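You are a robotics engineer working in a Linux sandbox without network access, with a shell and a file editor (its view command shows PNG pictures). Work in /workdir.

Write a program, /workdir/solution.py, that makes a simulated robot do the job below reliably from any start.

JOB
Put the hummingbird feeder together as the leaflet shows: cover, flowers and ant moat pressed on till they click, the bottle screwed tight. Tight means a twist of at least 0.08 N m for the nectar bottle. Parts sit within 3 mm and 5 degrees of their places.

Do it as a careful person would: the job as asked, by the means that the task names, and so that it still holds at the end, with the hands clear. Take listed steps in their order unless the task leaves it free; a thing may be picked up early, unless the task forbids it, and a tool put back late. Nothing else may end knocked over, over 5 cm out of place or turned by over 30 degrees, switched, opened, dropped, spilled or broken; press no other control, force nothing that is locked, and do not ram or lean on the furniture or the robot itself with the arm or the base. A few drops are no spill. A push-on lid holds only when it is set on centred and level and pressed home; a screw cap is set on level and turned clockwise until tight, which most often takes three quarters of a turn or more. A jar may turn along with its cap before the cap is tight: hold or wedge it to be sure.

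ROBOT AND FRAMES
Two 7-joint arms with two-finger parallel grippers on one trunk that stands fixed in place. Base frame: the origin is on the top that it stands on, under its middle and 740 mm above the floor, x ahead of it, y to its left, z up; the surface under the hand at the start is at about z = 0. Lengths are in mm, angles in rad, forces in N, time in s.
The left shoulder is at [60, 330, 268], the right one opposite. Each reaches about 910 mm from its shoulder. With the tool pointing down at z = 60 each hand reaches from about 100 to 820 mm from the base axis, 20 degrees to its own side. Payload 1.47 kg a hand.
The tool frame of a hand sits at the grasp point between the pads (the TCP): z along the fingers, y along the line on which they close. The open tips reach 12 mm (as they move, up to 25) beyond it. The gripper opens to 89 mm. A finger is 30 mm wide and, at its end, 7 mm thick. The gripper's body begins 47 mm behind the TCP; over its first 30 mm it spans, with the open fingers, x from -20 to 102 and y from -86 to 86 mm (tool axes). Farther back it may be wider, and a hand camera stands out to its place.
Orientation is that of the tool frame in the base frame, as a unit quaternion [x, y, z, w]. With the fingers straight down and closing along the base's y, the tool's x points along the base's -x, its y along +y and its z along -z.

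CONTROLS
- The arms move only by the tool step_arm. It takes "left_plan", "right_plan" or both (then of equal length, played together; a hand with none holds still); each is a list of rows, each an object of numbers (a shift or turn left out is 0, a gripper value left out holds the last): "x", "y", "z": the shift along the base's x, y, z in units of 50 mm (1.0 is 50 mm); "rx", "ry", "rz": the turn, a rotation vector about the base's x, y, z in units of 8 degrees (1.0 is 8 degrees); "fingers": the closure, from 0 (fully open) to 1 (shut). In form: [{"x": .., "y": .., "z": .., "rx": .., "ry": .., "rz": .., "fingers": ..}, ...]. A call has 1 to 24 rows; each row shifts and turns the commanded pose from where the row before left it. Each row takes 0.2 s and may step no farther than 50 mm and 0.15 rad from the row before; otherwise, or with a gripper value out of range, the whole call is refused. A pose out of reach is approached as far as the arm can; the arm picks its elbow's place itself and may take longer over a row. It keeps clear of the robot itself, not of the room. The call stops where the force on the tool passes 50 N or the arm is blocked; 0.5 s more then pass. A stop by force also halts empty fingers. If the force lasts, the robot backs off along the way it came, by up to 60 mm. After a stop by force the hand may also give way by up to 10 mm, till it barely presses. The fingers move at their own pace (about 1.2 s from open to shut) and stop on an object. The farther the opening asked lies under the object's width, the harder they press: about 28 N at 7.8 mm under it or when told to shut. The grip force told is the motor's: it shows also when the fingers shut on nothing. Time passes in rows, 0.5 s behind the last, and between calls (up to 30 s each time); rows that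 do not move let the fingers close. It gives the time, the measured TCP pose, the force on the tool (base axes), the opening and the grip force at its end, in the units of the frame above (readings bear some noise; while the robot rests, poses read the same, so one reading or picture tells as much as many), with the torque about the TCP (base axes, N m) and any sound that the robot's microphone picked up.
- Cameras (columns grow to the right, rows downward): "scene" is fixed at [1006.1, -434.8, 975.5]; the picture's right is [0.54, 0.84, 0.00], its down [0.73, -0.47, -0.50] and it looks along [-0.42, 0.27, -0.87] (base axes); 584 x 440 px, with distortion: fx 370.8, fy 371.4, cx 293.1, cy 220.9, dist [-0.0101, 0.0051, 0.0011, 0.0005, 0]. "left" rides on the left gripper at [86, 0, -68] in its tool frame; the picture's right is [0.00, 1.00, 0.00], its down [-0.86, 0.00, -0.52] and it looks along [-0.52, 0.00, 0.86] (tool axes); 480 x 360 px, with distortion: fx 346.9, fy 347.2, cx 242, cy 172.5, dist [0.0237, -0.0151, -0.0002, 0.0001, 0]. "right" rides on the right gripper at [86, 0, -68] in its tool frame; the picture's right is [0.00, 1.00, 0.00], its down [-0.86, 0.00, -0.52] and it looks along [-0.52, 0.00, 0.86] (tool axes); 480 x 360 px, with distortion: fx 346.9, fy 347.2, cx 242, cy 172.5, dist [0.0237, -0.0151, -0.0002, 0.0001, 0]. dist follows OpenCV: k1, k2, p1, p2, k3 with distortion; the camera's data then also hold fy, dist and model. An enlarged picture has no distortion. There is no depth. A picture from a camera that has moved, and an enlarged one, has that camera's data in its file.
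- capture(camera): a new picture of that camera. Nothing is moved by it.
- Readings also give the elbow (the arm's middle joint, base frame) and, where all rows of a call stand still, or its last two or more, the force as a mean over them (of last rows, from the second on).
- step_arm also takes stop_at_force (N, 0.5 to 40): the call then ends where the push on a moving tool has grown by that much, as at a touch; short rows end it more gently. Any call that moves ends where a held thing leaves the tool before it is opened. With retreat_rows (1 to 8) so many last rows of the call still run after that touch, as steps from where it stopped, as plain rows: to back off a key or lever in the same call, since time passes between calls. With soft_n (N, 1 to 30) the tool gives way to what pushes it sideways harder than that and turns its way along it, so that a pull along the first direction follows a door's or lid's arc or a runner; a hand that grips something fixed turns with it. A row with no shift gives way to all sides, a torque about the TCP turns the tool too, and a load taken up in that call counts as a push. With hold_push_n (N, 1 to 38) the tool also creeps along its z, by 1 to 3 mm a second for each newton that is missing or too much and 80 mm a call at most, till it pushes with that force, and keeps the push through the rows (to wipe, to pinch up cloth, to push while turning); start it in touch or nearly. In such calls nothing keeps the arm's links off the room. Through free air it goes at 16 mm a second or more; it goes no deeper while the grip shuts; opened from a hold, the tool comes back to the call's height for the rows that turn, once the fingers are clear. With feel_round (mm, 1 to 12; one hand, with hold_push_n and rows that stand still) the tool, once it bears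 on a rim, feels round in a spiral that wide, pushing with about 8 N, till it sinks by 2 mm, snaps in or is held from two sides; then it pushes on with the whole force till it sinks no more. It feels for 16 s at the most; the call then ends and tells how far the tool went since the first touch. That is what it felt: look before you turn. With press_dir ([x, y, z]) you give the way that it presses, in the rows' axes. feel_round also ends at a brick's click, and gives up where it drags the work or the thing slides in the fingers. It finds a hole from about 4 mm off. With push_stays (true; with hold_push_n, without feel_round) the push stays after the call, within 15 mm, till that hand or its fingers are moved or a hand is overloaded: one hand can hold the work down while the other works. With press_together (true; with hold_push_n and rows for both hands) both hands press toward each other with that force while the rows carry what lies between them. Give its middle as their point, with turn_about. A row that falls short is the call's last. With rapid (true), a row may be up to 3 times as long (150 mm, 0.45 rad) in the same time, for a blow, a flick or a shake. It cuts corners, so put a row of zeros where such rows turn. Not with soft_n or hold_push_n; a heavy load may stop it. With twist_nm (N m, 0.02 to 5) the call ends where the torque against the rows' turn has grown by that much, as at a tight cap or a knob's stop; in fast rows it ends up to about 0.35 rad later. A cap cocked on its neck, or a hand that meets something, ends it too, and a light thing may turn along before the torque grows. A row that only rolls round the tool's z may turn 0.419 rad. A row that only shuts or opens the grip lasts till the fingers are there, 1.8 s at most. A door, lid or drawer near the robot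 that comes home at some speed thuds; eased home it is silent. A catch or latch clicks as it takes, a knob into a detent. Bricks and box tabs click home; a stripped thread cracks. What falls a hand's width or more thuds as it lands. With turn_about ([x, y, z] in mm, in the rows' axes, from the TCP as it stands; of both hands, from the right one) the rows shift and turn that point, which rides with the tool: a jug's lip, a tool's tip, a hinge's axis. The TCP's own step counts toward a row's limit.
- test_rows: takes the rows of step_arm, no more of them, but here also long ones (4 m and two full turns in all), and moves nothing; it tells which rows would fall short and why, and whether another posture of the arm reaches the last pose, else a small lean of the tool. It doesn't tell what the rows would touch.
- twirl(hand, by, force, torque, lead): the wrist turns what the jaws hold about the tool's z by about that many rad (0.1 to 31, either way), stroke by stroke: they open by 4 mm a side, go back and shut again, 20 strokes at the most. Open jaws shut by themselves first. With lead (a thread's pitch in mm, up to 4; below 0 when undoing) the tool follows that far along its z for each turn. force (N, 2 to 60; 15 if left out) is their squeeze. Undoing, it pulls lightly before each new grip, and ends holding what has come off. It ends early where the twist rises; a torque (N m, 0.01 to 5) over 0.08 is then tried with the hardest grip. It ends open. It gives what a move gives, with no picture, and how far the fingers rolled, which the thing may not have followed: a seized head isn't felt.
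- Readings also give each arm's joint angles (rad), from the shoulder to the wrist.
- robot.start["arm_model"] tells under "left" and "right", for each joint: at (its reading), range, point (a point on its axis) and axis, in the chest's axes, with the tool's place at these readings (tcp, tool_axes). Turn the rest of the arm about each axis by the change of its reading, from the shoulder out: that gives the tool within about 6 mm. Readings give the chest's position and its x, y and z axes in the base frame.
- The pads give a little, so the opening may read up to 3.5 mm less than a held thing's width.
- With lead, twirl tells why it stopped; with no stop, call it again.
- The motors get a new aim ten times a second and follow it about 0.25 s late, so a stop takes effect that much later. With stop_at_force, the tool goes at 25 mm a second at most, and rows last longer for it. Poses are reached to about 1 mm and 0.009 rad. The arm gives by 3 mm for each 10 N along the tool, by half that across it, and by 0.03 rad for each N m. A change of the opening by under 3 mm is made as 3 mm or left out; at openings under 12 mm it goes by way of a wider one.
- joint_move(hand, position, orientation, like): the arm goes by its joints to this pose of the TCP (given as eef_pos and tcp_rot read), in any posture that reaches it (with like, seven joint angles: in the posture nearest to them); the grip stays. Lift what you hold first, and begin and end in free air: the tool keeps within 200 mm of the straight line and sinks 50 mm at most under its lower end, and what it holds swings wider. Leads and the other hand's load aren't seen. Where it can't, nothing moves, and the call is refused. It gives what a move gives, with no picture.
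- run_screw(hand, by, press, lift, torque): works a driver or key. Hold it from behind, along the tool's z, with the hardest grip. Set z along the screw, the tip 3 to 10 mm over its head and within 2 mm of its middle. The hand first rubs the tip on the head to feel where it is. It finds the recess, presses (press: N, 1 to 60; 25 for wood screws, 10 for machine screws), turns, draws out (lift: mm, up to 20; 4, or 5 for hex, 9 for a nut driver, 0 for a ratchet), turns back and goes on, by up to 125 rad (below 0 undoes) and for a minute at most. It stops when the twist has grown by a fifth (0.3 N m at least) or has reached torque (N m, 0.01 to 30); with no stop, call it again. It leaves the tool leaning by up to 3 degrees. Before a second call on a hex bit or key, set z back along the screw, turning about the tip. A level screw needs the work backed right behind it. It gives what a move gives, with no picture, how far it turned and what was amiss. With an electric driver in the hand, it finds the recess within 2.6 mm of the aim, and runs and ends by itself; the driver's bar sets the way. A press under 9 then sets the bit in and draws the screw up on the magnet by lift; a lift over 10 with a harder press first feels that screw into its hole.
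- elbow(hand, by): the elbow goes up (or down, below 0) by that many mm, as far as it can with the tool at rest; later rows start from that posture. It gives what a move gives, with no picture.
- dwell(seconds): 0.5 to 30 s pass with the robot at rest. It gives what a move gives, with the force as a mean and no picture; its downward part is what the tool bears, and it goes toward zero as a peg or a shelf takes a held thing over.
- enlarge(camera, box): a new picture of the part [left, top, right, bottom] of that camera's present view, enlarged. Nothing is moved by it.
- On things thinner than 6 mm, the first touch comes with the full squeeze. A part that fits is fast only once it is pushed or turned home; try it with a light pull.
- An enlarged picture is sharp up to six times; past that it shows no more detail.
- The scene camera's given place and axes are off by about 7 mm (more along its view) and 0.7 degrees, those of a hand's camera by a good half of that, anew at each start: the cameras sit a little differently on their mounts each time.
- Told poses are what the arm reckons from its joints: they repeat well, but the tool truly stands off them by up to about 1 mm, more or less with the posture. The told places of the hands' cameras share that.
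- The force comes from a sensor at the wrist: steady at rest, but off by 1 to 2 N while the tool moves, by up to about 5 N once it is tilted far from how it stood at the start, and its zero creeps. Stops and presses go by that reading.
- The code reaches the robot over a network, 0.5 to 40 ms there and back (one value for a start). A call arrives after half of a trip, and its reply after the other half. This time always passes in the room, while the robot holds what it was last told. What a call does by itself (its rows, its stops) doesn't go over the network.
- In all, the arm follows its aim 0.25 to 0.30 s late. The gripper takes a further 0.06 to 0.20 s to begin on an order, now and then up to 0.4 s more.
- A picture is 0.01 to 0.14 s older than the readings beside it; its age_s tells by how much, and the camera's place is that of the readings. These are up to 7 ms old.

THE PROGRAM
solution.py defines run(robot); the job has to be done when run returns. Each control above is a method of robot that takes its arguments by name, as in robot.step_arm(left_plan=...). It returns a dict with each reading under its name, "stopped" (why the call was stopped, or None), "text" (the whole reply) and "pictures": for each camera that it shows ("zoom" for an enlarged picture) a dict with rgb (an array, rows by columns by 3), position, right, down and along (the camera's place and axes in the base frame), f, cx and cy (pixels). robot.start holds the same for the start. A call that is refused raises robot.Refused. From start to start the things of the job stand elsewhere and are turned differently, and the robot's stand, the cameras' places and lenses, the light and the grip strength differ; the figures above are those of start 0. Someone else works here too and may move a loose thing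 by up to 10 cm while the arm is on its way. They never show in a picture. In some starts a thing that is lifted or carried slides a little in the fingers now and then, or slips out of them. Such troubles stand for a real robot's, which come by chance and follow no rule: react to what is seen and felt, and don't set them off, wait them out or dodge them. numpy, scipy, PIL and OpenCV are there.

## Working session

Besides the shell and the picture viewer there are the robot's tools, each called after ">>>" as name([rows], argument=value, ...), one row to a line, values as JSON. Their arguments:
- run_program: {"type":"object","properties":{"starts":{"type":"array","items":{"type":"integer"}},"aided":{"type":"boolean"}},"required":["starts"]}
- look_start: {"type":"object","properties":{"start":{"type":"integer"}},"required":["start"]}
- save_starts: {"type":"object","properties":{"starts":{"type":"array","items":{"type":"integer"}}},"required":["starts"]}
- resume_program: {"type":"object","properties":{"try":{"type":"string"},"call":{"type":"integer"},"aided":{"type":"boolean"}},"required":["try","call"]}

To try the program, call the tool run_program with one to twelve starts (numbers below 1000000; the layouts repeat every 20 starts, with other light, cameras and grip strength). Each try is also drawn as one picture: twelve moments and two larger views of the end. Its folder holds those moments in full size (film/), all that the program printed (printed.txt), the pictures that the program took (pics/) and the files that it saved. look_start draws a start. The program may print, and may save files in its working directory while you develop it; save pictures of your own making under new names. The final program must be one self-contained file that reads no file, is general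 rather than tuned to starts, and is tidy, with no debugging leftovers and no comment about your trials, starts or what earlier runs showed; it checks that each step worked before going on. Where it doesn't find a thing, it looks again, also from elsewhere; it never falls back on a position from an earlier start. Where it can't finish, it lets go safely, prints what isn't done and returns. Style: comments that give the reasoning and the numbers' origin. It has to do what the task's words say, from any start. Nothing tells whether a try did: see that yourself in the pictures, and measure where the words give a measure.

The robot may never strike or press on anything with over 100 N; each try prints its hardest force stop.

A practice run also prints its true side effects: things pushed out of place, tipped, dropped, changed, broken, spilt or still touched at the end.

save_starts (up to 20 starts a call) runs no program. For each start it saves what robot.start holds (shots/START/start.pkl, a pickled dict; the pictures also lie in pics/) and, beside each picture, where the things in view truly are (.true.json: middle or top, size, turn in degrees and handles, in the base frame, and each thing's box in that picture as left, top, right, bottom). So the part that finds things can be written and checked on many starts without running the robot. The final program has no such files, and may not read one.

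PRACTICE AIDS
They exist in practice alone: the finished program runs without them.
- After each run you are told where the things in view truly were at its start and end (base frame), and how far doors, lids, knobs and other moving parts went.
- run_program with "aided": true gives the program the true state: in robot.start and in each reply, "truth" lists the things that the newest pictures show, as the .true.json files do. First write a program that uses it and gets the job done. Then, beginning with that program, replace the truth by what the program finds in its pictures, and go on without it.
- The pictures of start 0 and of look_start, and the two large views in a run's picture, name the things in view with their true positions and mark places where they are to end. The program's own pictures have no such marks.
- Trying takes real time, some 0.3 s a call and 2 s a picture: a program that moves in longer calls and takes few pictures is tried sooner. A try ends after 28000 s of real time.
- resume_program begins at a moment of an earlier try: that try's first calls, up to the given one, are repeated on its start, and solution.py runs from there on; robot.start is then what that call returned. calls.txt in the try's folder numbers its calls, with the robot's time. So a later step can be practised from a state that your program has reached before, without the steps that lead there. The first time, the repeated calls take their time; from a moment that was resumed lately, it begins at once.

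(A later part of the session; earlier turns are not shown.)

```bash
cd /workdir && sed -n 1,310p src/60_job.py
```

```text
# ---------------------------------------------------------------- the job

LIFT = 55.0
HOVER = 25.0  # how far over the feeder a part waits while both are measured
TRIES = 8


@dataclass
class Held:
    part: Part
    hand: str
    grip: Grip
    width: float  # what the jaws read when they had shut on it
    origin: tuple  # the tool's pose then

    def __post_init__(self):
        self.pose = compose(invert(self.origin), self.part.pose)  # the part's, in the tool frame
        self.gripped = self.pose  # kept till it slides, so that small errors of sight don't add up


@dataclass
class Target:
    """Somewhere to put a part: a seat in the feeder, or else a place on the table."""
    place: np.ndarray
    tilt: float = 0.0  # None for as it lay
    cost: float = 0.0
    seat: np.ndarray = None


def pick_ways(part, grip):
    """Ways in to the part and up with it, and their costs: the jaws had best close level, and
    otherwise than in an earlier try."""
    grasps = part.grasps(grip)
    ways = [[drawn_back(grasp, part.kind.back), grasp, shifted(grasp, LIFT * Z)] for grasp in grasps]
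    tried = [sum(length(turn_between(grasp[1], each)) < 0.4 for each in part.taken_from) for grasp in grasps]
    return ways, np.array([1.5 * abs(grasp[1][2, 1]) for grasp in grasps]) + 0.7 * np.array(tried)


def put_rotations(held, tilt):
    """The rotations in which a held part can be put down at a tilt, or without one as it lay."""
    if tilt is None:
        return [turn(yaw * Z) @ held.origin[1] @ held.pose[1] for yaw in around(16)]
    axis = held.pose[1][:, 2]
    across = unit(np.cross(Y, axis))
    jaws_level = np.c_[across, np.cross(axis, across), axis].T @ held.pose[1]
    return [rotation @ jaws_level for each in {tilt, -tilt} for rotation in leaning(each, around(16))]


def put_ways(held, targets):
    """Ways down to the targets with a held part and back without it, and their costs."""
    kind, gripper, ways, costs = held.part.kind, hand_balls(held.grip.opening), [], []
    for target in targets:
        for rotation in put_rotations(held, target.tilt):
            lying = kind.shape.standing(rotation, target.place, target.place[2])
            tool = compose(lying, invert(held.pose))
            # Where the fingers would meet the table first, the part drops the last few mm.
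            lowest = (tool[0][2] + gripper[:, :3] @ tool[1][2] - gripper[:, 3]).min()
            drop = np.clip(1.5 - lowest, 0, 6)
            tool = shifted(tool, drop * Z)
            ways.append([shifted(tool, (kind.entry + HOVER) * Z), tool, drawn_back(tool, kind.back)])
            # A part whose top leans toward the robot is the easier to take again.
            lean = rotation[:, 2] * (1, 1, 0)
            costs.append(target.cost + 0.1 * drop + 0.5 * (length(lean) + lean @ unit(target.place)))
    return ways, np.array(costs)


def sweep_way(start, shift):
    return [shifted(start, by) for by in (LIFT * Z, 0 * Z, shift / 2, shift, shift + LIFT * Z)]


def nudge_ways(table, flower):
    """Ways for the shut fingers to push a flower, upright or leaning, and their costs."""
    fingers, ways, costs = fingers_shape(0).points - tip_reach(0) * Z, [], []
    place = vec(*flower.place[:2], flower.shape.lowest(flower.pose))
    ends = sum(table.spot_costs(place + far * COMPASS, flower, 60) for far in (35, 70))
    for (way, cost), back, aside, roll in product(zip(COMPASS, ends), (0, 0.45, 0.9), (0, 0.4, -0.4), around(4)):
        rotation = turn(azimuth(way) * Z) @ turn(aside * X) @ turn(-back * Y) @ turn(roll * Z) @ DOWN
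        tips = place - 33 * way - 22 * aside * np.cross(Z, way) + (3 - (fingers @ rotation[2]).min()) * Z
        ways.append(sweep_way((tips - tip_reach(0) * rotation[:, 2], rotation), 80 * way))
        costs.append(cost + back + abs(aside))
    return ways, np.array(costs)


class Job:
    """The steps of the leaflet. Each is a method that says whether it is done, and is called again
    till it is, so that after any mishap the work goes on from what is then seen."""

    def __init__(self, robot):
        self.rig = Rig(robot)
        self.table = Table(self.rig)
        self.held = None
        self.home = set()  # the parts that have clicked or are tight

    def run(self):
        table = self.table
        steps = [('finding the parts', self.find_parts, 1),
                 ('the ring', self.lay_ring, 1),
                 ('the cover', lambda: self.click_in([table.cover]), 1),
                 ('the flowers', lambda: self.click_in(table.flowers), 3),
                 ('the bottle', self.screw_in, 1),
                 ('the ant moat', lambda: self.click_in([table.moat]), 1)]
        while steps and self.persist(*steps[0]):
            del steps[0]
        self.persist('clearing the hands', self.clear_hands, 1)
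        undone = [step[0] for step in steps] + ['a part that came loose again'] * (self.loose_fits() > 0)
        print('Not done: ' + ', '.join(undone) if undone else 'The feeder is assembled.')

    def persist(self, name, step, patience):
        mishap = False
        for _ in range(TRIES * patience):
            try:
                if mishap:
                    self.recover()
                    mishap = False
                if step():
                    return True
            except (Failed, self.rig.robot.Refused) as why:
                print(f'{name}: {why}')
                mishap = True
        return False

    # ------------------------------------------------------------ the steps

    def find_parts(self):
        """Lifts both hands over the leaflet's height first, as its place is not known yet."""
        for hand in HANDS:
            height = self.rig.pose(hand)[0][2]
            if height < 325:
                self.rig.shift(hand, (330 - height) * Z)
        self.table.take_stock()
        return True

    def lay_ring(self):
        """Stands the basin where both hands can work on it, and lays the ring over it."""
        table = self.table
        basin, ring = table.basin, table.ring
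        if basin not in table.mounted:
            table.locate(basin)
            here = basin.pose[0] * (1, 1, 0)
            site, cost = table.free_spot(basin, here, 120)
            if table.spot_costs(here[None], basin, 120, [ring])[0] > cost + 1 and self.move(basin, site):
                return False
            table.frame = here, np.eye(3)
            table.mount(basin, np.zeros(3))
        table.locate(ring)
        # The ring gives no click. It is on when it is seen to lie level on the basin's flange.
        seat = table.seats(ring)[0]
        off = ring.pose[0] - table.place_of(seat)
        if abs(off[2]) < 2 and length(off[:2]) < 12 and tilt_of(ring.pose) < 0.03:
            table.mount(ring, seat)
            table.note(ring, ring.pose, ring.view)
            return True
        if self.bring(ring):
            self.release()
            table.unmount(ring)
        return False

    def click_in(self, parts):
        """Gets one more of the parts home, and says whether that was the last."""
        table = self.table
        part = min((each for each in parts if each not in self.home),
                   key=lambda each: (each not in table.mounted, each.pose is None, each.tries))
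        part.tries += 1
        if part not in table.mounted:
            self.find(part)
            if not self.bring(part):
                return False
            self.press(self.held.hand, part)
            self.release()
        if self.loose_fits(part):
            self.tamp(part)
        if not self.rig.clicked:
            table.unmount(part)
            raise Failed(f'the {part.name} does not click')
        self.settle(part)
        if self.home.issuperset(parts):
            self.mend()
        return self.home.issuperset(parts)

    def loose_fits(self, *joining):
        """How many clicks are still to be heard, of the parts that were home and of any more."""
        return max(sum(bool(part.kind.tamp) for part in self.home.union(joining)) - self.rig.fits, 0)

    def mend(self):
        """If something was heard to pop apart, presses one part after the other till it clicks."""
        for part in list(self.table.mounted):
            if part.kind.tamp and self.loose_fits():
                try:
                    self.tamp(part)
                except Failed:
                    self.recover()

    def screw_in(self):
        """Stands the bottle in the cover's boss, takes it anew from above and turns it tight."""
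        table = self.table
        if table.bottle not in table.mounted:
            table.locate(table.bottle)
            if not self.bring(table.bottle):
                return False
            self.release()
        self.screw(table.bottle)
        self.settle(table.bottle)
        return True

    def clear_hands(self):
        self.recover()
        for hand in sorted(HANDS, key=lambda each: each in self.rig.parked):
            self.rig.park(hand)
        return True

    def settle(self, part):
        self.table.mount(part, self.table.mounted[part] * (1, 1, 0) + part.kind.seat * Z)
        self.home.add(part)

    # ------------------------------------------------------------ taking and putting down

    def pick_space(self, part, hand, grip, planning=False):
        at, rotation = part.pose
        snags = [(*(at + rotation @ (x, y, 0))[:2], radius, at[2] + top)
                 for x, y, radius, top in part.kind.snags]
        return self.rig.space(hand, grip.opening, [part], np.reshape(snags, (-1, 4)), planning=planning)

    def plan(self, part, targets):
        """The hand, grip and target that cost least from taking a part to putting it, or None."""
        options = [(grip.cost + 0.4 * rank + part.misses.count((hand, grip)), hand, grip, target)
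                   for rank, hand in enumerate(self.rig.free_hands(part.place))
                   for grip in part.kind.grips for target in targets
                   if grip.seats or target.seat is None]
        best, least, picks = None, np.inf, {}
        for cost, hand, grip, target in sorted(options, key=lambda each: each[0] + each[3].cost):
            if cost + target.cost + 0.3 > least:
                break  # no later option can be much better
            if (hand, grip) not in picks:
                ways, costs = pick_ways(part, grip)
                space = self.pick_space(part, hand, grip, planning=True)
                costs = costs + space.postures(ways, least_gap=0.5)[0]
                grasp = ways[costs.argmin()][1]
                picks[hand, grip] = costs.min(), Held(part, hand, grip, grip.width, grasp)
            taking, held = picks[hand, grip]
            if cost + target.cost + taking + 0.3 < least:
                ways, costs = put_ways(held, [target])
                space = self.rig.space(hand, grip.opening, [part], planning=True)
                cost += taking + (space.postures(ways, least_gap=0.5)[0] + costs).min()
                if cost < least:
                    best, least = (hand, grip, target), cost
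        return best

    def rests(self, part, place):
        return [Target(place, tilt, 3 * rank) for rank, tilt in enumerate((*part.kind.lay, None))]

    def handy_spot(self, part, near):
        return self.table.free_spot(part, near, part.shape.size / 2 + 45)[0]

    def bring(self, part):
        """Takes a part into its seat and keeps hold of it there. If no grip allows that, it is only
        laid down more handily or given more room, and the answer is False."""
        table = self.table
        if part.failures < 3:
            plan = self.plan(part, [Target(table.place_of(seat), seat=seat) for seat in table.seats(part)])
            if plan is not None:
                self.pick(part, *plan[:2])
                self.insert(plan[2].seat)
                return True
            if self.move(part, self.handy_spot(part, part.place)):
                return False
        part.failures = 0
        self.make_room(part)
        return False

    def move(self, part, place):
        plan = self.plan(part, self.rests(part, place))
        if plan is not None:
            self.pick(part, *plan[:2])
            self.put_down(self.rests(part, place))
        return plan is not None

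    def pick(self, part, hand, grip):
        rig, table = self.rig, self.table
        rig.use(hand)
        rig.fingers(hand, grip.opening)
        part.misses.append((hand, grip))  # if it is needed again, this grip did not do
        part.failures += 1
        choice = rig.reach(hand, *pick_ways(part, grip), self.pick_space(part, hand, grip), 0.5)
        part.taken_from.append(rig.pose(hand)[1])
        if not table.confirm(part, hand):
            part.doubt('is no longer as it was')
        way = pick_ways(part, grip)[0][choice]
        if np.isinf(self.pick_space(part, hand, grip).postures([way], least_gap=-2)[0][0]):
            raise Failed(f'the {part.name} has shifted out of this grip\'s reach')
        grasp = way[1]
        rig.line(hand, drawn_back(grasp, part.kind.back - 10))
        if rig.feel(hand, grasp, 5) > 3:
            raise Failed(f'the fingers met something on their way to the {part.name}')
        rig.fingers(hand, 0)
        width = rig.width(hand)
        if not 0.6 * grip.width < width < grip.width + 4:
            rig.fingers(hand, grip.opening)
            raise Failed(f'the fingers missed the {part.name}')
        # Along the tool's y the jaws have centred the part, whatever the arm missed by.
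        missed = (rig.pose(hand)[0] - grasp[0]) @ grasp[1] * (1, 0, 1)
        self.held = Held(part, hand, grip, width, shifted(grasp, grasp[1] @ missed))
        table.note(part, None)
        self.note_load()
        self.lift()
        self.look_in_hand()
        part.failures = 0

    def lift(self):
```

```bash
cd /workdir && sed -n 311,610p src/60_job.py
```

```text
        """Straight up, or from under an overhang first out sideways, just off the table."""
        rig, hand = self.rig, self.held.hand
        at, rotation = rig.pose(hand)
        space = rig.space(hand)
        shifts = np.vstack([reach * COMPASS for reach in (0, 40, 80, 120)])
        rotations = np.tile(rotation, (len(shifts), 1, 1))
        costs = np.linalg.norm(shifts, axis=1) / 10 + sum(
            weight * space.overlaps(at + share * shifts + up * Z, rotations)
            for weight, share, up in ((1, 1, LIFT), (0.3, 1, 10), (0.3, 0.6, 10), (0.3, 0.3, 10)))
        shift = shifts[costs.argmin()]
        if shift.any():
            for step in (10 * Z, 10 * Z + shift):
                rig.feel(hand, (at + step, rotation), 5)
            at = at + shift
        rig.line(hand, (at + LIFT * Z, rotation))
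        self.check_hold()

    def holding(self):
        return self.rig.width(self.held.hand) > 0.7 * self.held.width

    def check_hold(self):
        if not self.holding():
            raise Failed(f'the {self.held.part.name} slipped out')

    def note_load(self):
        (at, rotation), balls = self.held.pose, self.held.part.shape.balls
        self.rig.load[self.held.hand] = np.c_[at + balls[:, :3] @ rotation.T, balls[:, 3]]

    def look_in_hand(self):
        """Measures the held part, which can slide and turn between the pads."""
        held, shape = self.held, self.held.part.shape
        middle = shape.middle(compose(self.rig.pose(held.hand), held.pose))
        view = self.rig.close_up(held.hand, middle, shape.size + 20)
        pose, share = measure_held(shape, held.gripped, view)
        if share < 0.5:
            return held.part.doubt('is not in the fingers as it should be')
        held.pose = pose
        if length(pose[0] - held.gripped[0]) > 4:
            held.gripped = pose
        self.note_load()

    def carry(self, ways, costs):
        """Takes the held part to the top of the best of the ways, and returns that way's bottom."""
        held = self.held
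        self.rig.use(held.hand)
        space = self.rig.space(held.hand, held.grip.opening, loaded=False)
        choice = self.rig.reach(held.hand, ways, costs, space, -1)
        self.check_hold()
        return ways[choice][1]

    def put_down(self, targets):
        """Sets the held part on the table, if need be back where it came from."""
        held = self.held
        try:
            goal = self.carry(*put_ways(held, targets))
        except NoWay:
            goal = self.carry([[shifted(held.origin, LIFT * Z), held.origin]], 0)
        self.rig.feel(held.hand, goal)
        self.release()

    def release(self):
        """Opens the fingers and draws back. A part that is not mounted is guessed to be below."""
        rig, held = self.rig, self.held
        part, tool = held.part, rig.pose(held.hand)
        rig.fingers(held.hand, held.grip.opening)
        self.held, rig.load[held.hand] = None, NO_BALLS
        if part not in self.table.mounted:
            pose = compose(tool, held.pose)
            self.table.guess(part, part.shape.middle(pose), pose[1])
        rig.line(held.hand, drawn_back(tool, part.kind.back))

    def recover(self):
        """After a mishap: gets the hands out of tight places, and empty."""
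        rig = self.rig
        if self.held and (not self.holding() or self.held.part in self.table.mounted):
            self.release()
        for hand in HANDS:
            pose = rig.pose(hand)
            if rig.space(hand, loaded=False).gaps(rig.joints(hand)).min() < 15 and pose[0][2] < 250:
                loaded = len(rig.load[hand])
                rig.feel(hand, shifted(pose, LIFT * Z) if loaded else drawn_back(pose, 70), 10)
        if self.held:
            spot = self.handy_spot(self.held.part, rig.pose(self.held.hand)[0])
            self.put_down(self.rests(self.held.part, spot))

    # ------------------------------------------------------------ tight corners

    def find(self, part):
        """Locates a loose part. A flower can hide under the ring, so the feeder is moved off it."""
        try:
            self.table.locate(part)
        except Missing:
            if part in self.table.flowers and part.given_room_by.count(self.table.ring) < 3:
                part.given_room_by.append(self.table.ring)
                self.shove()
            raise

    def make_room(self, part):
        """Does one more thing for a part that no hand gets at, the safest first."""
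        rig, table = self.rig, self.table
        for hand, out in product(HANDS, (0.0, 0.9)):
            if from_shoulder(hand, part.place) < 150:  # the shoulder's bulge may hang over it
                rig.use(hand)
                rig.park(hand, out)
                if self.move(part, self.handy_spot(part, part.place)):
                    return
        for each in table.neighbours(part, part.shape.size / 2 + part.leeway - 80):
            if each in part.given_room_by or each is table.board:
                continue
            part.given_room_by.append(each)
            if each not in table.mounted:
                table.locate(each)
                away = each.place + 120 * unit(each.place - part.place)
                if self.move(each, self.handy_spot(each, away)):
                    return
            elif each is table.ring and self.shove(part):
                return
        # A push is the least sure, so first the arm is allowed some way beyond the fence.
        if not (part in table.flowers and part.leeway > 150 and self.nudge(part)):
            part.leeway = min(part.leeway + 75, 300)
            raise Failed(f'no hand gets at the {part.name}')

    def shove(self, away_from=None):
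        """Slides the feeder 80 mm over the table. The open fingers cradle the ring's rim, which
        they meet 93 mm from the axis, with their tips just over a flower that may lie there."""
        table = self.table
        table.locate(table.anchor)
        centre = table.frame[0]
        costs = sum(table.spot_costs(centre + far * COMPASS, table.ring, 120, table.mounted)
                    for far in (40, 80))
        if away_from is not None:
            costs += 6 * COMPASS @ unit(away_from.place - centre)
        ways = [sweep_way((centre - 103 * way + (30 + tip_reach(OPEN)) * Z, turn(azimuth(way) * Z) @ DOWN),
                          90 * way) for way in COMPASS]
        gone = self.sweep(ways, costs, OPEN, table.mounted)
        if gone is not None:
            table.set_frame(centre + gone * 8 / 9, table.frame[1])
            table.locate(table.anchor)
        return gone is not None

    def nudge(self, flower):
        """Pushes a flower some 70 mm over the table with the tips of the shut fingers."""
        ways, costs = nudge_ways(self.table, flower)
        gone = self.sweep(ways, costs, 0, [flower])
        if gone is not None:
            self.table.guess(flower, flower.place + gone * 7 / 8, flower.pose[1])
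        return gone is not None

    def sweep(self, ways, costs, opening, pushed):
        """Goes along the best of the ways. Returns how far that went sideways, or None."""
        rig = self.rig
        for hand in rig.free_hands(ways[0][0][0]):
            rig.use(hand)
            rig.fingers(hand, opening)
            with suppress(NoWay):
                _, start, _, end, _ = ways[rig.reach(hand, ways, costs, rig.space(hand, without=pushed), 0.5)]
                if rig.feel(hand, start) < 3:
                    rig.feel(hand, end, 8)
                gone = (rig.pose(hand)[0] - start[0]) * (1, 1, 0)
                rig.shift(hand, LIFT * Z - gone / 10)
                return gone
        return None

    # ------------------------------------------------------------ joining

    def insert(self, seat):
        """Lowers the held part into its seat, as far as it goes without force."""
        rig, table, held = self.rig, self.table, self.held
        part, hand, kind = held.part, held.hand, held.part.kind
        self.carry(*put_ways(held, [Target(table.place_of(seat))]))
        rig.clicked = False
        # The chamfers catch a part from 2 mm off; after two misses it is tried that far aside.
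        for aside in (0 * X, 0 * X, 2.5 * X, -2.5 * X, 2.5 * Y, -2.5 * Y):
            self.look_in_hand()
            if not table.track(hand, held):
                table.locate(table.anchor)
                self.carry(*put_ways(held, [Target(table.place_of(seat))]))
                self.look_in_hand()
            rotation = rig.pose(hand)[1] @ held.pose[1]
            upright = swing(rotation[:, 2], Z) @ rotation
            if self.lower(compose((table.place_of(seat) + aside, upright), invert(held.pose))):
                if part is table.cover:
                    table.frame = table.frame[0], upright
                table.mount(part, seat + kind.loose * Z)
                return
        raise Failed(f'the {part.name} does not go in')

    def lower(self, goal):
        """One try at the seat. If the part stays on the rim, it is raised again."""
        rig, hand, kind = self.rig, self.held.hand, self.held.part.kind
        rig.tare(hand)
        # Each move takes up what the one before missed by.
        for height in (kind.entry + HOVER / 2, kind.entry + 5, -1):
            if rig.feel(hand, shifted(goal, height * Z)) > 2.5:
                break
        self.check_hold()
        stop = rig.pose(hand)
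        if rig.clicked or stop[0][2] - goal[0][2] < min(kind.loose + 4, (kind.loose + kind.entry) / 2):
            return True
        rig.line(hand, shifted(stop, 8 * Z))
        if rig.force_at_rest(hand)[2] < -1:  # it has caught after all, and the feeder hangs on it
            rig.feel(hand, stop)
            return True
        rig.line(hand, shifted(goal, (kind.entry + HOVER) * Z))
        return False

    def press(self, hand, part):
        """Bears down harder and harder till the part clicks or the fingers slide down it, then
        eases off. The arm yields like a spring, so each 3 mm that it is sent on add about 5 N.

        Under load it also creeps sideways, and a few N on the moat would pry the cover off. So it
        gives way to that force."""
        rig = self.rig
        start, sent = rig.pose(hand)[0], np.zeros(3)
        while (self.loose_fits(part) and rig.force(hand)[2] < 43 and sent[2] > -60
               and start[2] - rig.pose(hand)[0][2] < part.kind.loose + 3):
            step = rig.force(hand) * (0.5, 0.5, 0) - 3 * Z
            rig.shift(hand, step)
            sent += step
        rig.shift(hand, rig.pose(hand)[0] - start - sent)

    def come_above(self, part, opening, height, rise):
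        """Brings a hand, fingers down, over a mounted part. Returns it and the pose in which the
        finger tips are at a height over the part's foot."""
        rig, table = self.rig, self.table

        def goal(rotation):
            return part.pose[0] + (height + tip_reach(opening)) * Z, rotation

        for hand in rig.free_hands(part.place):
            rig.use(hand)
            rig.fingers(hand, opening)
            poses = [goal(turn(yaw * Z) @ DOWN) for yaw in around(12)]
            try:
                choice = rig.reach(hand, [[shifted(pose, rise * Z), pose] for pose in poses],
                                   space=rig.space(hand, without=[part]), least_gap=-1)
            except NoWay:
                continue
            if not table.track(hand):
                table.locate(table.anchor)
                raise Failed('the feeder was not where it had been')
            rig.line(hand, shifted(goal(poses[choice][1]), (rise - 10) * Z))
            return hand, goal(poses[choice][1])
        raise NoWay(f'no hand gets over the {part.name}')

    def tamp(self, part):
        """Presses a part home with the finger tips on its top, where they cannot slide."""
        rig = self.rig
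        hand, goal = self.come_above(part, *part.kind.tamp, 35)
        rig.tare(hand)
        rig.feel(hand, shifted(goal, -5 * Z))
        if abs(rig.pose(hand)[0][2] - goal[0][2]) < 3.5:
            self.press(hand, part)
        rig.shift(hand, 35 * Z)

    def screw(self, bottle):
        """Turns the bottle clockwise in strokes of the wrist. The push keeps the thread in mesh and
        wedges the feeder on the table, which then holds about 0.2 N m against the turning."""
        rig = self.rig
        hand, goal = self.come_above(bottle, 72, 75, 70)
        standing = rig.feel(hand, goal) < 3
        first, last = rig.free_roll(hand, [bottle])
        zero, turned, tight = rig.twist(hand), 0.0, False
        while standing and not tight and turned < 32:
            rig.roll(hand, first - rig.spin(hand), 0.41)
            rig.fingers(hand, 0)
            standing = abs(rig.width(hand) - 54) < 3
            if standing:
                # Tight comes after about 13 rad. Far past that, the feeder must be turning along.
                push = 15 if turned < 19 else 21
                if rig.roll(hand, last - 0.9 - first, 0.21, hold_push_n=push, twist_nm=0.06):
                    tight = self.tighten(hand, push, zero)
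                turned += max(rig.spin(hand) - first, 1)
                rig.push(hand, 1.5)
            rig.fingers(hand, 72)
        rig.shift(hand, 70 * Z)
        if not standing:
            self.table.unmount(bottle)
            raise Failed('the bottle does not stand in the cover')
        if not tight:
            raise Failed('the bottle does not get tight')

    def tighten(self, hand, push, zero):
        """Turns on in small steps, as a stop by twist gives a little back, till the twist is twice
        the 0.08 N m that is asked, or has stayed well over it."""
        over = 0
        for _ in range(8):
            self.rig.roll(hand, 0.1, 0.21, hold_push_n=push)
            twist = abs(self.rig.twist(hand) - zero)
            over = over + 1 if twist > 0.105 else 0
            if twist > 0.155 or over == 4:
                return True
        return False


def run(robot):
    Job(robot).run()
```

```bash
cd /workdir && cat exp/dev.py dev/fake.py dev/fall.sh
```

```text
# ---- development layer: logs and overlays only
CAP = 900
def _dev():
    import os, sys, time, pickle, resource, traceback, builtins
    np.set_printoptions(precision=1, suppress=True, linewidth=250)
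    G = globals(); log = open('log.txt', 'w'); st = dict(t=0, n=0, truth=[], k=0, fit=None); os.makedirs('ov', exist_ok=True); store = open('views.pkl', 'wb')
    def P(*a): builtins.print('%5.1f' % st['t'], *a, file=log, flush=True)
    def pr(*a): P('PRINT', *a); builtins.print('%.0f' % st['t'], *a)
    G['print'] = pr
    def wrap(cls, name):
        def deco(f):
            old = getattr(cls, name) if cls else G[name]
            new = lambda *a, **k: f(old, *a, **k)
            setattr(cls, name, new) if cls else G.__setitem__(name, new)
        return deco
    def where():
        f, names = sys._getframe(3), []
        while f and len(names) < 3:
            if f.f_code.co_name not in ('<lambda>', '_', 'step', '<genexpr>'): names.append(f.f_code.co_name)
            f = f.f_back
        return '<'.join(names)
    def keep(v):
        if not hasattr(v, 'id'):
            v.id = st['k'] = st['k'] + 1
            d = {k: x for k, x in v.__dict__.items() if k not in ('logs', 'colours', 'robot_mask', 'rgb')}; d['png'] = cv2.imencode('.png', v.rgb)[1]; d['truth'] = st['truth']; d['t'] = st['t']; d['where'] = where()
            pickle.dump(('view', d), store); store.flush()
        return v
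    def overlay(view, shape, pose, name, text):
        im = np.ascontiguousarray(view.rgb[:, :, ::-1]).copy(); im[view.robot_mask > 0] = im[view.robot_mask > 0] * 0.75 + (40, 10, 0)
        loc = contour(shape, pose, view, 5)[0]; W = pose[0] + loc @ pose[1].T
        for u, ok in zip(view.project(W), view.shows(W)):
            if abs(u).max() < 3000: cv2.circle(im, tuple(np.round(u * 8).astype(int).tolist()), 8, (0, 255, 0) if ok else (255, 0, 0), -1, shift=3)
        cv2.putText(im, text, (4, 20), 0, .6, (0, 255, 255), 2); cv2.imwrite('ov/%03d_%s.jpg' % (view.id, name), im)
        pickle.dump(('fit', dict(id=view.id, name=name, pose=pose, text=text, mask=np.packbits(view.robot_mask))), store); store.flush()
    def against(part, pose):
        c = part.shape.middle(pose); L = [t for t in st['truth'] if part.name in t['name']]
        if not L: return ''
        t = min(L, key=lambda t: length(t['centre'] - c)); return 'err %s tilt %s' % (c - t['centre'], t['tilt'])
    @wrap(Rig, 'call')
    def _(old, self, control, **k):
        try: r = old(self, control, **k)
        except self.robot.Refused as e: P('REFUSED', control, where(), str(e)[:200]); raise
        st['t'] = r.get('time_s', st['t']); st['n'] += 1; st['truth'] = r.get('truth') or st['truth']
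        if st['t'] > CAP: raise SystemError('time cap')
        if control == 'dwell': P('dwell', r['left_force'], r['right_force']); return r
        if control in ('capture', 'enlarge'):
            if r.get('heard'): P('HEARD', r['heard'])
            return r
        h = k.get('hand') or [x for x in k if 'plan' in x][0][:-5]; at, R = self.pose(h)
        extra = '|'.join(l for l in r['text'].split('\n') if not l.startswith(('left_', 'right_', 'chest', 'time_s', 'truth', 'stopped')) and 'joints allow' not in l)[:200]
        P('  #%d' % st['n'], where(), h[0], at, 'tilt %.0f' % np.degrees(angle_between(R[:, 2], -Z)), 'F', np.array(r[h + '_force']), 'Tz', self.twist(h), 'w', self.width(h), 'q7 %.2f' % self.spin(h), k.get('hold_push_n', ''), ('STOP ' + r['stopped'][:110]) if r['stopped'] else '', extra)
        return r
    @wrap(Rig, 'view_of')
    def _(old, *a): return keep(old(*a))
    @wrap(Rig, 'calibrate')
    def _(old, self, hand):
        b = self.calibration[hand]; old(self, hand)
        if b != self.calibration[hand]: P('calib', hand, self.correction[hand][0], '%.2f' % self.calibration[hand])
    @wrap(Table, 'accept')
    def _(old, self, part, pose, share, view):
        w = where().split('<')[0]; w = sys._getframe(2).f_code.co_name
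        P('SEE', w, part.name, 'v%d' % view.id, part.shape.middle(pose), 'tilt %.1f' % np.degrees(tilt_of(pose)), 'low %.1f' % part.shape.lowest(pose), 'share %.2f' % share, against(part, pose), 'LOW' if share <= part.kind.enough else '')
        overlay(view, part.shape, pose, w + '_' + part.name, '%.0fs %s %.2f' % (st['t'], w, share)); return old(self, part, pose, share, view)
    @wrap(None, 'fit')
    def _(old, shape, pose, views, *a, **k):
        r = old(shape, pose, views, *a, **k); st['fit'] = ((st['fit'] or [])[-1:] + [(r, views[-1])]); return r
    @wrap(None, 'measure_held')
    def _(old, shape, b, v):
        r, share = old(shape, b, v); part = sys._getframe(2).f_locals['held'].part; pose = compose(v.tool, r)
        P('HAND', part.name, 'v%d' % v.id, 'd', shape.middle(r) - shape.middle(b), np.degrees(turn_between(b[1], r[1])), 'share %.2f' % share, against(part, pose), 'LOW' if share < .5 else '')
        pickle.dump(('fit', dict(id=v.id, name='guess_' + part.name, pose=b, text='')), store)
        overlay(v, shape, pose, 'hand_' + part.name, '%.0fs hand %.2f' % (st['t'], share)); return r, share
    @wrap(Table, 'spot')
    def _(old, self, views, parts, *a):
        old(self, views, parts, *a)
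        for p in parts: P('SPOT', p.name, p.pose and p.place, 'v%d' % views[-1].id)
        if len(parts) > 1: P('leaflet', None if self.leaflet is None else self.leaflet.round().tolist(), 'tall', len(self.rig.obstacles['tall']))
    @wrap(Table, 'refine_board')
    def _(old, self, *a): r = old(self, *a); P('BOARD', self.board.place, '%.0f' % np.degrees(azimuth(self.board.pose[1][:, 0]))); return r
    @wrap(Job, 'plan')
    def _(old, self, part, targets):
        t0 = time.process_time(); r = old(self, part, targets)
        P('PLAN', part.name, r and (r[0], 'grip %d' % part.kind.grips.index(r[1]), r[2].place, r[2].tilt, r[2].seat is not None), 'cpu %.1f' % (time.process_time() - t0)); return r
    @wrap(Job, 'run')
    def _(old, self):
        try: old(self)
        except Exception: P(traceback.format_exc()); raise
        finally: P('END cpu %.0f' % time.process_time(), 'MB', resource.getrusage(0).ru_maxrss // 1024)
_dev()
# dry run on a kinematic stand-in with oracle vision: python3 fake.py 0,1,2 [seed] [-v]
import os; os.environ['OMP_NUM_THREADS']='1'; os.environ['OPENBLAS_NUM_THREADS']='1'
from data import *
import time, json, traceback
LAY=pickle.load(open('/workdir/dev/layouts.pkl','rb')); V='-v' in sys.argv
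class Dummy:
    def __init__(s): s.tool=None
    def shows(s,p): return np.ones(len(p))
    def pixels_per_mm(s,p): return 1
class Fake:
    class Refused(Exception): pass
    def __init__(s,i,seed):
        s.start=pickle.load(open(f'/workdir/shots/{i}/start.pkl','rb')); rng=s.rng=np.random.default_rng(seed*100+i)
        s.q={h:np.array(s.start[h+'_joint angles']) for h in HANDS}; s.w={h:89. for h in HANDS}; s.t=0; s.n=0; s.pics=0; s.things=[]; s.ev=[]; s.turned=0; s.carried=None
        for name,c,size,yaw,tilt in LAY[i]:
            c=np.array(c,float)
            if 'leaflet' in name:
                if i==3:
                    f='/workdir/dev/tall3.pkl'
                    if not os.path.exists(f):
                        D=load('006_start3')[3]; C=corrections(D); W=[mk(v,C[v['camera']]) for v in D['views'] if v['tag'][:4]=='pair' and v['camera']!='scene']
                        pickle.dump(REAL_TALL(list(zip(W[::2],W[1::2]))),open(f,'wb'))
                    s.tall=pickle.load(open(f,'rb')); continue
                a=heading(yaw); b=np.cross(Z,a); b=b*np.sign(b@(c-np.r_[LAY[i][0][1]])); c[2]=0
                co=np.array([c-215*a-100*b,c+215*a-100*b,c+215*a+75*b+270*Z,c-215*a+75*b+270*Z]); s.tall=co,leaflet_columns(co); continue
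            k=[k for k in KINDS if k in name or k[:6] in name][0]; K=KINDS[k]
            if k=='bottle': R=leaning(np.pi/2,[yaw+np.pi*(seed%2)])[0]
            elif tilt: R=leaning(np.radians(tilt),[rng.uniform(0,6.3)])[0]
            else: R=turn(yaw*Z)
            s.things.append([K,K.shape.standing(R,c,12 if k=='flower' and c[2]>20 else 0),None])
        while sum(t[0].name=='flower' for t in s.things)<4:
            c=np.array([t[1][0] for t in s.things if t[0].name=='flower'][0])+np.r_[rng.uniform(-120,120,2),0]; c[2]=0
            if ball_gaps(c[None,None],0,np.vstack([t[0].shape.columns(t[1])[:,[0,1,3,2]]*(1,1,0,1) for t in s.things]+[[(0,0,0,60),(60,330,0,70),(60,-330,0,70)]]))[0]>17:
                s.things.append([KINDS['flower'],FLOWER.standing(leaning(rng.choice([0,.72,2.16]),[rng.uniform(0,6.3)])[0],c),None])
        if not any(t[0].name=='moat' for t in s.things): s.things.append([KINDS['moat'],(vec(250,0,0),np.eye(3)),None]); s.ev.append('(moat made up)')
    def true(s,part):
        for t in s.things:
            if t[2] is part: return t
        for t in s.things:
            if t[2] is None and t[0] is part.kind: t[2]=part; return t
    def rep(s,**kw):
        r=dict(dict(stopped=None,text='',time_s=round(s.t,1)),**kw); s.n+=1
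        for h in HANDS:
            p,R=tool_at(h,s.q[h]); r.update({h+'_eef_pos':p,h+'_tcp_rot':Rotation.from_matrix(R).as_quat(),h+'_joint angles':s.q[h],h+'_gripper_width':s.w[h],h+'_force':[0,0,0],h+'_wrist_torque':[0,0,.2*(s.turned>13 and s.w[h]<60)]})
        return r
    def dwell(s,seconds): s.t+=seconds; return s.rep(left_force=[0,0,0],right_force=[0,0,0])
    def joint_move(s,hand,position,orientation,like): s.t+=1+abs(s.q[hand]-like).max(); s.q[hand]=np.array(like); return s.rep()
    def step_arm(s,**kw):
        job=s.job; heard=None; stopped=None
        stack=[x[0].f_code.co_name for x in traceback.walk_stack(sys._getframe())]
        if 'press' in stack:
            k=[k for k in kw if 'plan' in k][0]; s.t+=.8; down=kw[k][0]['z']<0; s.pushes=(getattr(s,'pushes',0)+1)*down
            return s.rep(heard='snap' if s.pushes==5 and not (s.carried and s.carried[0][0].name=='moat') else None)
        if 'nudge' in stack and kw.get('stop_at_force')==8:
            k=[k for k in kw if 'plan' in k][0]; t=s.true(sys._getframe(5).f_locals['flower']); by=sum(vec(r['x'],r['y'],0) for r in kw[k])*50*7/8; t[1]=shifted(t[1],by); s.ev.append('NUDGE')
        if 'shove' in stack and kw.get('stop_at_force')==8: s.ev.append('SHOVE')
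        if 'stop_at_force' in kw and sys._getframe(4).f_code.co_name=='tamp':
            k=[k for k in kw if 'plan' in k][0]; kw[k]=kw[k]+[{'z':.1}]
        for h in HANDS:
            for row in kw.get(h+'_plan',[]):
                if 'fingers' in row:
                    w=89*(1-row['fingers']); p,R=tool_at(h,s.q[h])
                    if w<1:
                        t=min(s.things,key=lambda t:min([length(compose(t[1],g)[0]-p) for G in t[0].grips for g in G.poses]+[999]))
                        d,G=min([(length(compose(t[1],g)[0]-p),G.width) for G in t[0].grips for g in G.poses])
                        if job.table.bottle in job.table.mounted and job.table.bottle not in job.home: w=54
                        elif d<2: w=G; s.carried=(t,compose(invert((p,R)),t[1]))
                    elif s.carried:
                        t,rel=s.carried; s.carried=None; pose=compose((p,R),rel)
                        if t[2] not in job.table.mounted:
                            tl=tilt_of(pose)
                            if t[0].name=='flower' and tl>.1: pose=FLOWER.standing(leaning(.72 if tl<1.5 else 2.16,[azimuth(-pose[1][:,2])])[0],FLOWER.middle(pose))
                            else: pose=t[0].shape.standing(pose[1],t[0].shape.middle(pose))
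                        t[1]=pose
                    s.t+=abs(s.w[h]-w)/74+.2; s.w[h]=w; continue
                g=lambda *k:np.array([row.get(x,0) for x in k],float)
                p,R=tool_at(h,s.q[h]); p=p+50*g('x','y','z'); R=turn(np.radians(8*g('rx','ry','rz')))@R
                q,ok=solve_joints(h,p[None],R[None],s.q[h][None])
                if not ok[0] and (abs(tool_at(h,q[0])[0]-p).max()>1 or abs(q[0]-s.q[h]).max()>1): s.ev.append('SHORT')
                else: s.q[h]=q[0]
                s.t+=max(.2,length(g('x','y','z'))*2*('stop_at_force' in kw))
                if 'hold_push_n' in kw and 'rz' in row:
                    s.turned-=np.radians(8*row['rz'])
                    if s.turned>13 and 'twist_nm' in kw: stopped='twist'; break
        s.t+=.5; return s.rep(heard=heard,stopped=stopped)
REAL_TALL=S.tall_things
def patch(f):
    def pic(*a): f.pics+=1; return Dummy()
    S.Rig.capture=S.Rig.close_up=pic; S.Rig.calibrate=lambda *a:None
    S.tall_things=lambda pairs:f.tall
    def spot(self,views,parts,bounds=None):
        for p in parts:
            t=f.true(p)
            if t: c=p.shape.middle(t[1]); self.guess(p,c+np.r_[f.rng.normal(0,4,2),0],t[1][1] if p.name in('board','bottle') else np.eye(3)); self.standing_room.append(c[:2])
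    S.Table.spot=spot
    S.Table.refine_board=lambda self,*a:self.note(self.board,f.true(self.board)[1],1)
    def see(self,part,hand): f.pics+=1; self.note(part,part.pose if part in self.mounted else f.true(part)[1],1); return True
    S.Table.identify=S.Table.confirm=see
    S.Table.track=lambda self,*a:bool(pic())
    S.Job.look_in_hand=lambda self:pic() and 1.
    def plan(self,part,targets):
        t0=time.process_time(); r=PLAN(self,part,targets); dt=time.process_time()-t0
        if r: g=r[1]; f.ev.append(f"{part.name[:3]}{'>' if r[2].seat is not None else '~'}{r[0][0]}{np.degrees(angle_between(-g.poses[0][1][:,2],Z)):.0f}"+(f'/{r[2].tilt}'+'R'*(g.cost>=4) if r[2].seat is None else '')+(f'[{dt:.0f}s]' if dt>3 else ''))
        else: f.ev.append(f'{part.name[:3]}X'+(f'[{dt:.0f}s]' if dt>3 else ''))
        return r
    S.Job.plan=plan; S.print=lambda *a:f.ev.append('"'+' '.join(map(str,a))+'"')
PLAN=S.Job.plan
if __name__=='__main__':
  for i in (range(20) if sys.argv[1]=='all' else map(int,sys.argv[1].split(','))):
    f=Fake(i,int(sys.argv[2])); patch(f); t0=time.process_time(); f.job=S.Job(f)
    try: f.job.run()
    except Exception: traceback.print_exc()
    ev=[e for k,e in enumerate(f.ev) if e not in f.ev[:k] or 'flo' in e[:3] and 'X' not in e]
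    print(i,f't={f.t:.0f} calls={f.n} pics={f.pics} cpu={time.process_time()-t0:.0f} site={f.job.table.frame[0][:2].round()}',*ev,flush=True)
#!/bin/bash
# fall.sh seed: the fake on all layouts
cd /workdir/dev; python3 -c "import data"; (timeout 570 python3 fake.py 0,1,2,3,4,5,6,7,8,9 $1 > /tmp/a.txt 2>&1 &) ; sleep 2; timeout 560 python3 fake.py 10,11,12,13,14,15,16,17,18,19 $1 > /tmp/b.txt 2>&1; while pgrep -f "fake.py 0,1" >/dev/null; do sleep 1; done; cat /tmp/a.txt /tmp/b.txt | sed 's/"The feeder is assembled."/OK/; s/calls=[0-9]* pics=[0-9]* //' | cut -c1-330
```

```bash
cd /workdir && cat dev/data.py && cat dev/vw.py && sed -i 's/S.Table.refine_board=lambda self,\*a:self.note(self.board,f.true(self.board)\[1\],1)/S.Table.refine_board=lambda self,*a:self.note(self.board,f.true(self.board)[1],1) or True/' dev/fake.py && cd dev && timeout 250 python3 fake.py 12 1
```

```text
import pickle, glob, sys, numpy as np, cv2
sys.path.insert(0,'/workdir'); from mont import mont
np.set_printoptions(precision=2,suppress=True,linewidth=170)
def load(pat='006_*'):
    return {int(f.split('start')[1].split('/')[0]):pickle.load(open(f,'rb')) for f in sorted(glob.glob(f'/workdir/runs/{pat}/data.pkl'))}
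import builtins
def lib():
    src=''.join(open(f).read() for f in sorted(glob.glob('/workdir/src/*.py')))
    open('/tmp/sol.py','w').write(src); sys.path.insert(0,'/tmp'); import sol; return sol
S=lib(); globals().update({k:v for k,v in vars(S).items() if not k.startswith('__')})
def mk(v,corr=None):
    at,ax=v['told']
    pic=dict(rgb=v['rgb'],position=at,right=ax[:,0],down=ax[:,1],along=ax[:,2],f=v['focal'][0],fy=v['focal'][1],cx=v['middle'][0],cy=v['middle'][1],dist=v.get('dist',0))
    balls={h:robot_balls(h,v['joints'][h],89) for h in HANDS} if 'joints' in v else v['balls']
    w=View(pic,v['camera'],corr or NO_CORRECTION,balls,v['tool'] and compose(invert(v['tool']),v['told']),v['width']); w.tag=v.get('tag'); w.thing=v.get('thing'); return w
def draw(view,shape,pose,text='',k=2,gamma=1):
    im=cv2.resize((255*(view.rgb[:,:,::-1]/255.)**gamma).astype('u1'),None,fx=k,fy=k,interpolation=cv2.INTER_CUBIC)
    loc,n,kind=contour(shape,pose,view,4); P=pose[0]+loc@pose[1].T
    for u,ok in zip(view.project(P),view.shows(P)): cv2.circle(im,tuple(np.round((u*k+(k-1)/2)*8).astype(int).tolist()),6,(0,255,0) if ok else (255,0,0),-1,shift=3)
    cv2.putText(im,text,(4,22),0,.7,(0,255,255),2); return im
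def corrections(D):
    C={'scene':NO_CORRECTION}
    for h in HANDS:
        F=[mk(v) for v in D['views'] if v['tag']=='finger' and v['camera']==h]
        for w in F: w.robot_mask=np.zeros(w.rgb.shape[:2],'u1')
        pose,sc=fit(fingers_shape(F[0].width),F[0].tool,F,(4,4,4,.005,.005,.005),(7,6,4,3,2,1,.6),F[0].tool[1])
        C[h]=compose(compose(invert(F[0].told),F[0].tool),compose(invert(pose),F[0].told))
    return C
"""loads views.pkl of a run into View objects of the present source"""
import pickle, glob, types, numpy as np, cv2, sys
np.set_printoptions(precision=2, suppress=True, linewidth=200)
S = types.ModuleType('S'); sys.modules['S'] = S
exec(compile(''.join(open(f).read() for f in sorted(glob.glob('/workdir/src/*.py'))), 'S', 'exec'), S.__dict__)
def load(run):
    views, fits = {}, []
    with open(f'/workdir/runs/{run}/views.pkl', 'rb') as f:
        while True:
            try: k, d = pickle.load(f)
            except Exception: break
            if k == 'view': views[d['id']] = d
            else: fits.append(d)
    return views, fits
def view(d, correction=None):
    v = S.View.__new__(S.View); v.__dict__.update(d); v.rgb = cv2.imdecode(d['png'], 1)
    if correction is not None: v.at, v.axes = S.compose(v.told, correction)
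    v.colours = {}
    if not hasattr(v, 'far'): v.far = np.inf
    return v
def draw(v, shape=None, pose=None, text='', mask=True):
    im = np.ascontiguousarray(v.rgb[:, :, ::-1]).copy()
    if mask: im[v.robot_mask > 0] = im[v.robot_mask > 0] * 0.75 + (40, 10, 0)
    if shape is not None:
        loc = S.contour(shape, pose, v, 5)[0]; W = pose[0] + loc @ pose[1].T
        for u, ok in zip(v.project(W), v.shows(W)):
            if abs(u).max() < 3000: cv2.circle(im, tuple(np.round(u * 8).astype(int).tolist()), 8, (0, 255, 0) if ok else (255, 0, 0), -1, shift=3)
    cv2.putText(im, text, (4, 20), 0, .6, (0, 255, 255), 2)
    return im
def mont(ims, cols, out='/workdir/v/a.png', w=480):
    ims = [cv2.resize(i, (w, w * 3 // 4), interpolation=cv2.INTER_AREA) for i in ims]
    while len(ims) % cols: ims.append(np.zeros_like(ims[0]))
    cv2.imwrite(out, np.vstack([np.hstack(ims[i:i + cols]) for i in range(0, len(ims), cols)]))
def joints_of(d,hand):
    from scipy.optimize import least_squares
    rng=np.random.default_rng(0)
    for _ in range(60):
        r=least_squares(lambda q:(S.robot_balls(hand,q,89)[:27,:3]-d['balls'][hand][:27,:3]).ravel(),rng.uniform(S.JOINT_LOW,S.JOINT_HIGH),bounds=(S.JOINT_LOW-.2,S.JOINT_HIGH+.2))
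        if r.cost<1: return r.x
def survey_views(V):
    return [view(d) for i,d in V.items() if d['t']<70 and d['far']==np.inf and abs(d['focal'][0]-347)<15][:16]
12 t=361 calls=282 pics=75 cpu=16 site=[ 325. -225.] bas~r0/0.0 rin>r0 cov>r0 floX flo~l14/0R flo>l14 flo~l29/0R flo>l14 flo>l14 flo>l14 bot>r46 "the bottle: the right hand finds no way there" bot>r60 moa>l23 "The feeder is assembled."
```

```bash
cd /workdir && dev/fall.sh 1
```

```text
0 t=427 cpu=25 site=[460. -60.] bas~r0/0.0 rin>r0 cov>r40 flo>l14 flo>l14 floX flo~l124/NoneR flo~r124/None flo~r88/0.9 flo~r88/0.9 flo>r29 flo>r14 botX bot~l112/None bot>l46 moa>l0 OK
1 t=322 cpu=9 site=[ 450. -144.] rin>r0 cov>r57 flo>r14 flo>r14 flo>r29 flo>r14 bot>l60 moa>l0 OK
2 t=314 cpu=6 site=[235. -60.] bas~r0/0.0 rin>r0 cov>l0 flo>l14 flo>l14 flo>l14 flo>l14 bot>l60 moa>l0 OK
3 t=377 cpu=19 site=[ 385. -225.] bas~r0/0.0 rin>r0 cov>r23 flo>l14 flo>l14 flo>l14 flo>l43 botX bot~l112/None bot~l90/None "Not done: the bottle, the ant moat"
4 t=324 cpu=7 site=[370. 180.] bas~r0/0.0 rin>r0 cov>r0 flo>r29 flo>l14 flo>l14 flo>l14 botX bot~l90/None bot>l46 moa>l0 OK
5 t=327 cpu=7 site=[205. 150.] bas~r0/0.0 rin>r0 cov>r23 flo>l29 flo>l14 flo>l14 flo>l14 botX bot~l69/None bot>l46 moa>l0 OK
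6 t=297 cpu=7 site=[340. 240.] bas~l0/0.0 rin>l0 cov>l23 flo>l29 flo>l14 flo>l14 flo>l14 bot>l60 moa>l0 OK
7 t=309 cpu=7 site=[253. 237.] rin>r0 cov>r0 flo>l14 flo>l14 flo>l29 flo>l29 botX bot~l90/None bot>l60 moa>l0 OK
8 t=305 cpu=5 site=[476. -63.] rin>l0 cov>l0 floX flo~l88/0.9 flo>l14 flo>l29 flo>l14 flo>l14 bot>l46 moa>l23 OK
9 t=308 cpu=6 site=[340. 165.] bas~r0/0.0 rin>r0 cov>l0 flo>l29 flo>l14 flo>l14 flo>l14 bot>l46 moa>l0 OK
10 t=308 cpu=6 site=[413. 233.] rin>l0 cov>l0 flo>l14 flo>l14 flo>l14 flo>l14 botX bot~l90/None bot>r46 moa>l0 OK
11 t=297 cpu=8 site=[422. 135.] rin>r0 cov>r0 flo>r14 flo>r14 flo>r14 flo>l14 bot>l46 moa>r0 OK
12 t=361 cpu=14 site=[ 325. -225.] bas~r0/0.0 rin>r0 cov>r0 floX flo~l14/0R flo>l14 flo~l29/0R flo>l14 flo>l14 flo>l14 bot>r46 "the bottle: the right hand finds no way there" bot>r60 moa>l23 OK
13 t=383 cpu=10 site=[325. 225.] bas~l0/0.0 rin>l0 cov>l0 flo>l14 flo>l14 floX flo~l98/NoneR flo>l14 flo~r88/0.9 flo>r14 botX bot~l90/None bot>l60 moa>r23 OK
14 t=320 cpu=7 site=[295. 195.] bas~r0/0.0 rin>r0 cov>r0 flo>l14 flo>l14 flo>l14 flo>l14 botX bot~l69/None bot>l46 moa>l0 OK
15 t=366 cpu=10 site=[235.  30.] bas~r0/0.0 rin>r0 cov>r40 flo>r14 floX flo~l98/NoneR flo>l14 flo>l14 flo~l88/0.9 flo>l14 botX bot~l69/None bot>l46 moa>l0 OK
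16 t=379 cpu=33 site=[385.  75.] bas~r0/0.0 rin>r0 cov>r57 flo>l14 flo>l14 flo>l14 flo>l14 botX bot~r112/None bot~r90/None bot>r46 moa>r0 OK
17 t=307 cpu=7 site=[340. 165.] bas~r0/0.0 rin>r0 cov>r0 flo>l14 flo>l43 flo>l14 flo>l29 bot>l60 moa>l0 OK
18 t=334 cpu=8 site=[500. -70.] rin>r0 cov>r57 flo>r14 flo>r14 flo>r14 flo>l14 botX bot~r90/None bot>r60 moa>r0 OK
19 t=336 cpu=7 site=[325. 195.] bas~r0/0.0 rin>r0 cov>r0 flo>l14 flo>l14 flo>l14 flo>l14 botX bot~l90/None bot>l60 moa>l0 OK
```

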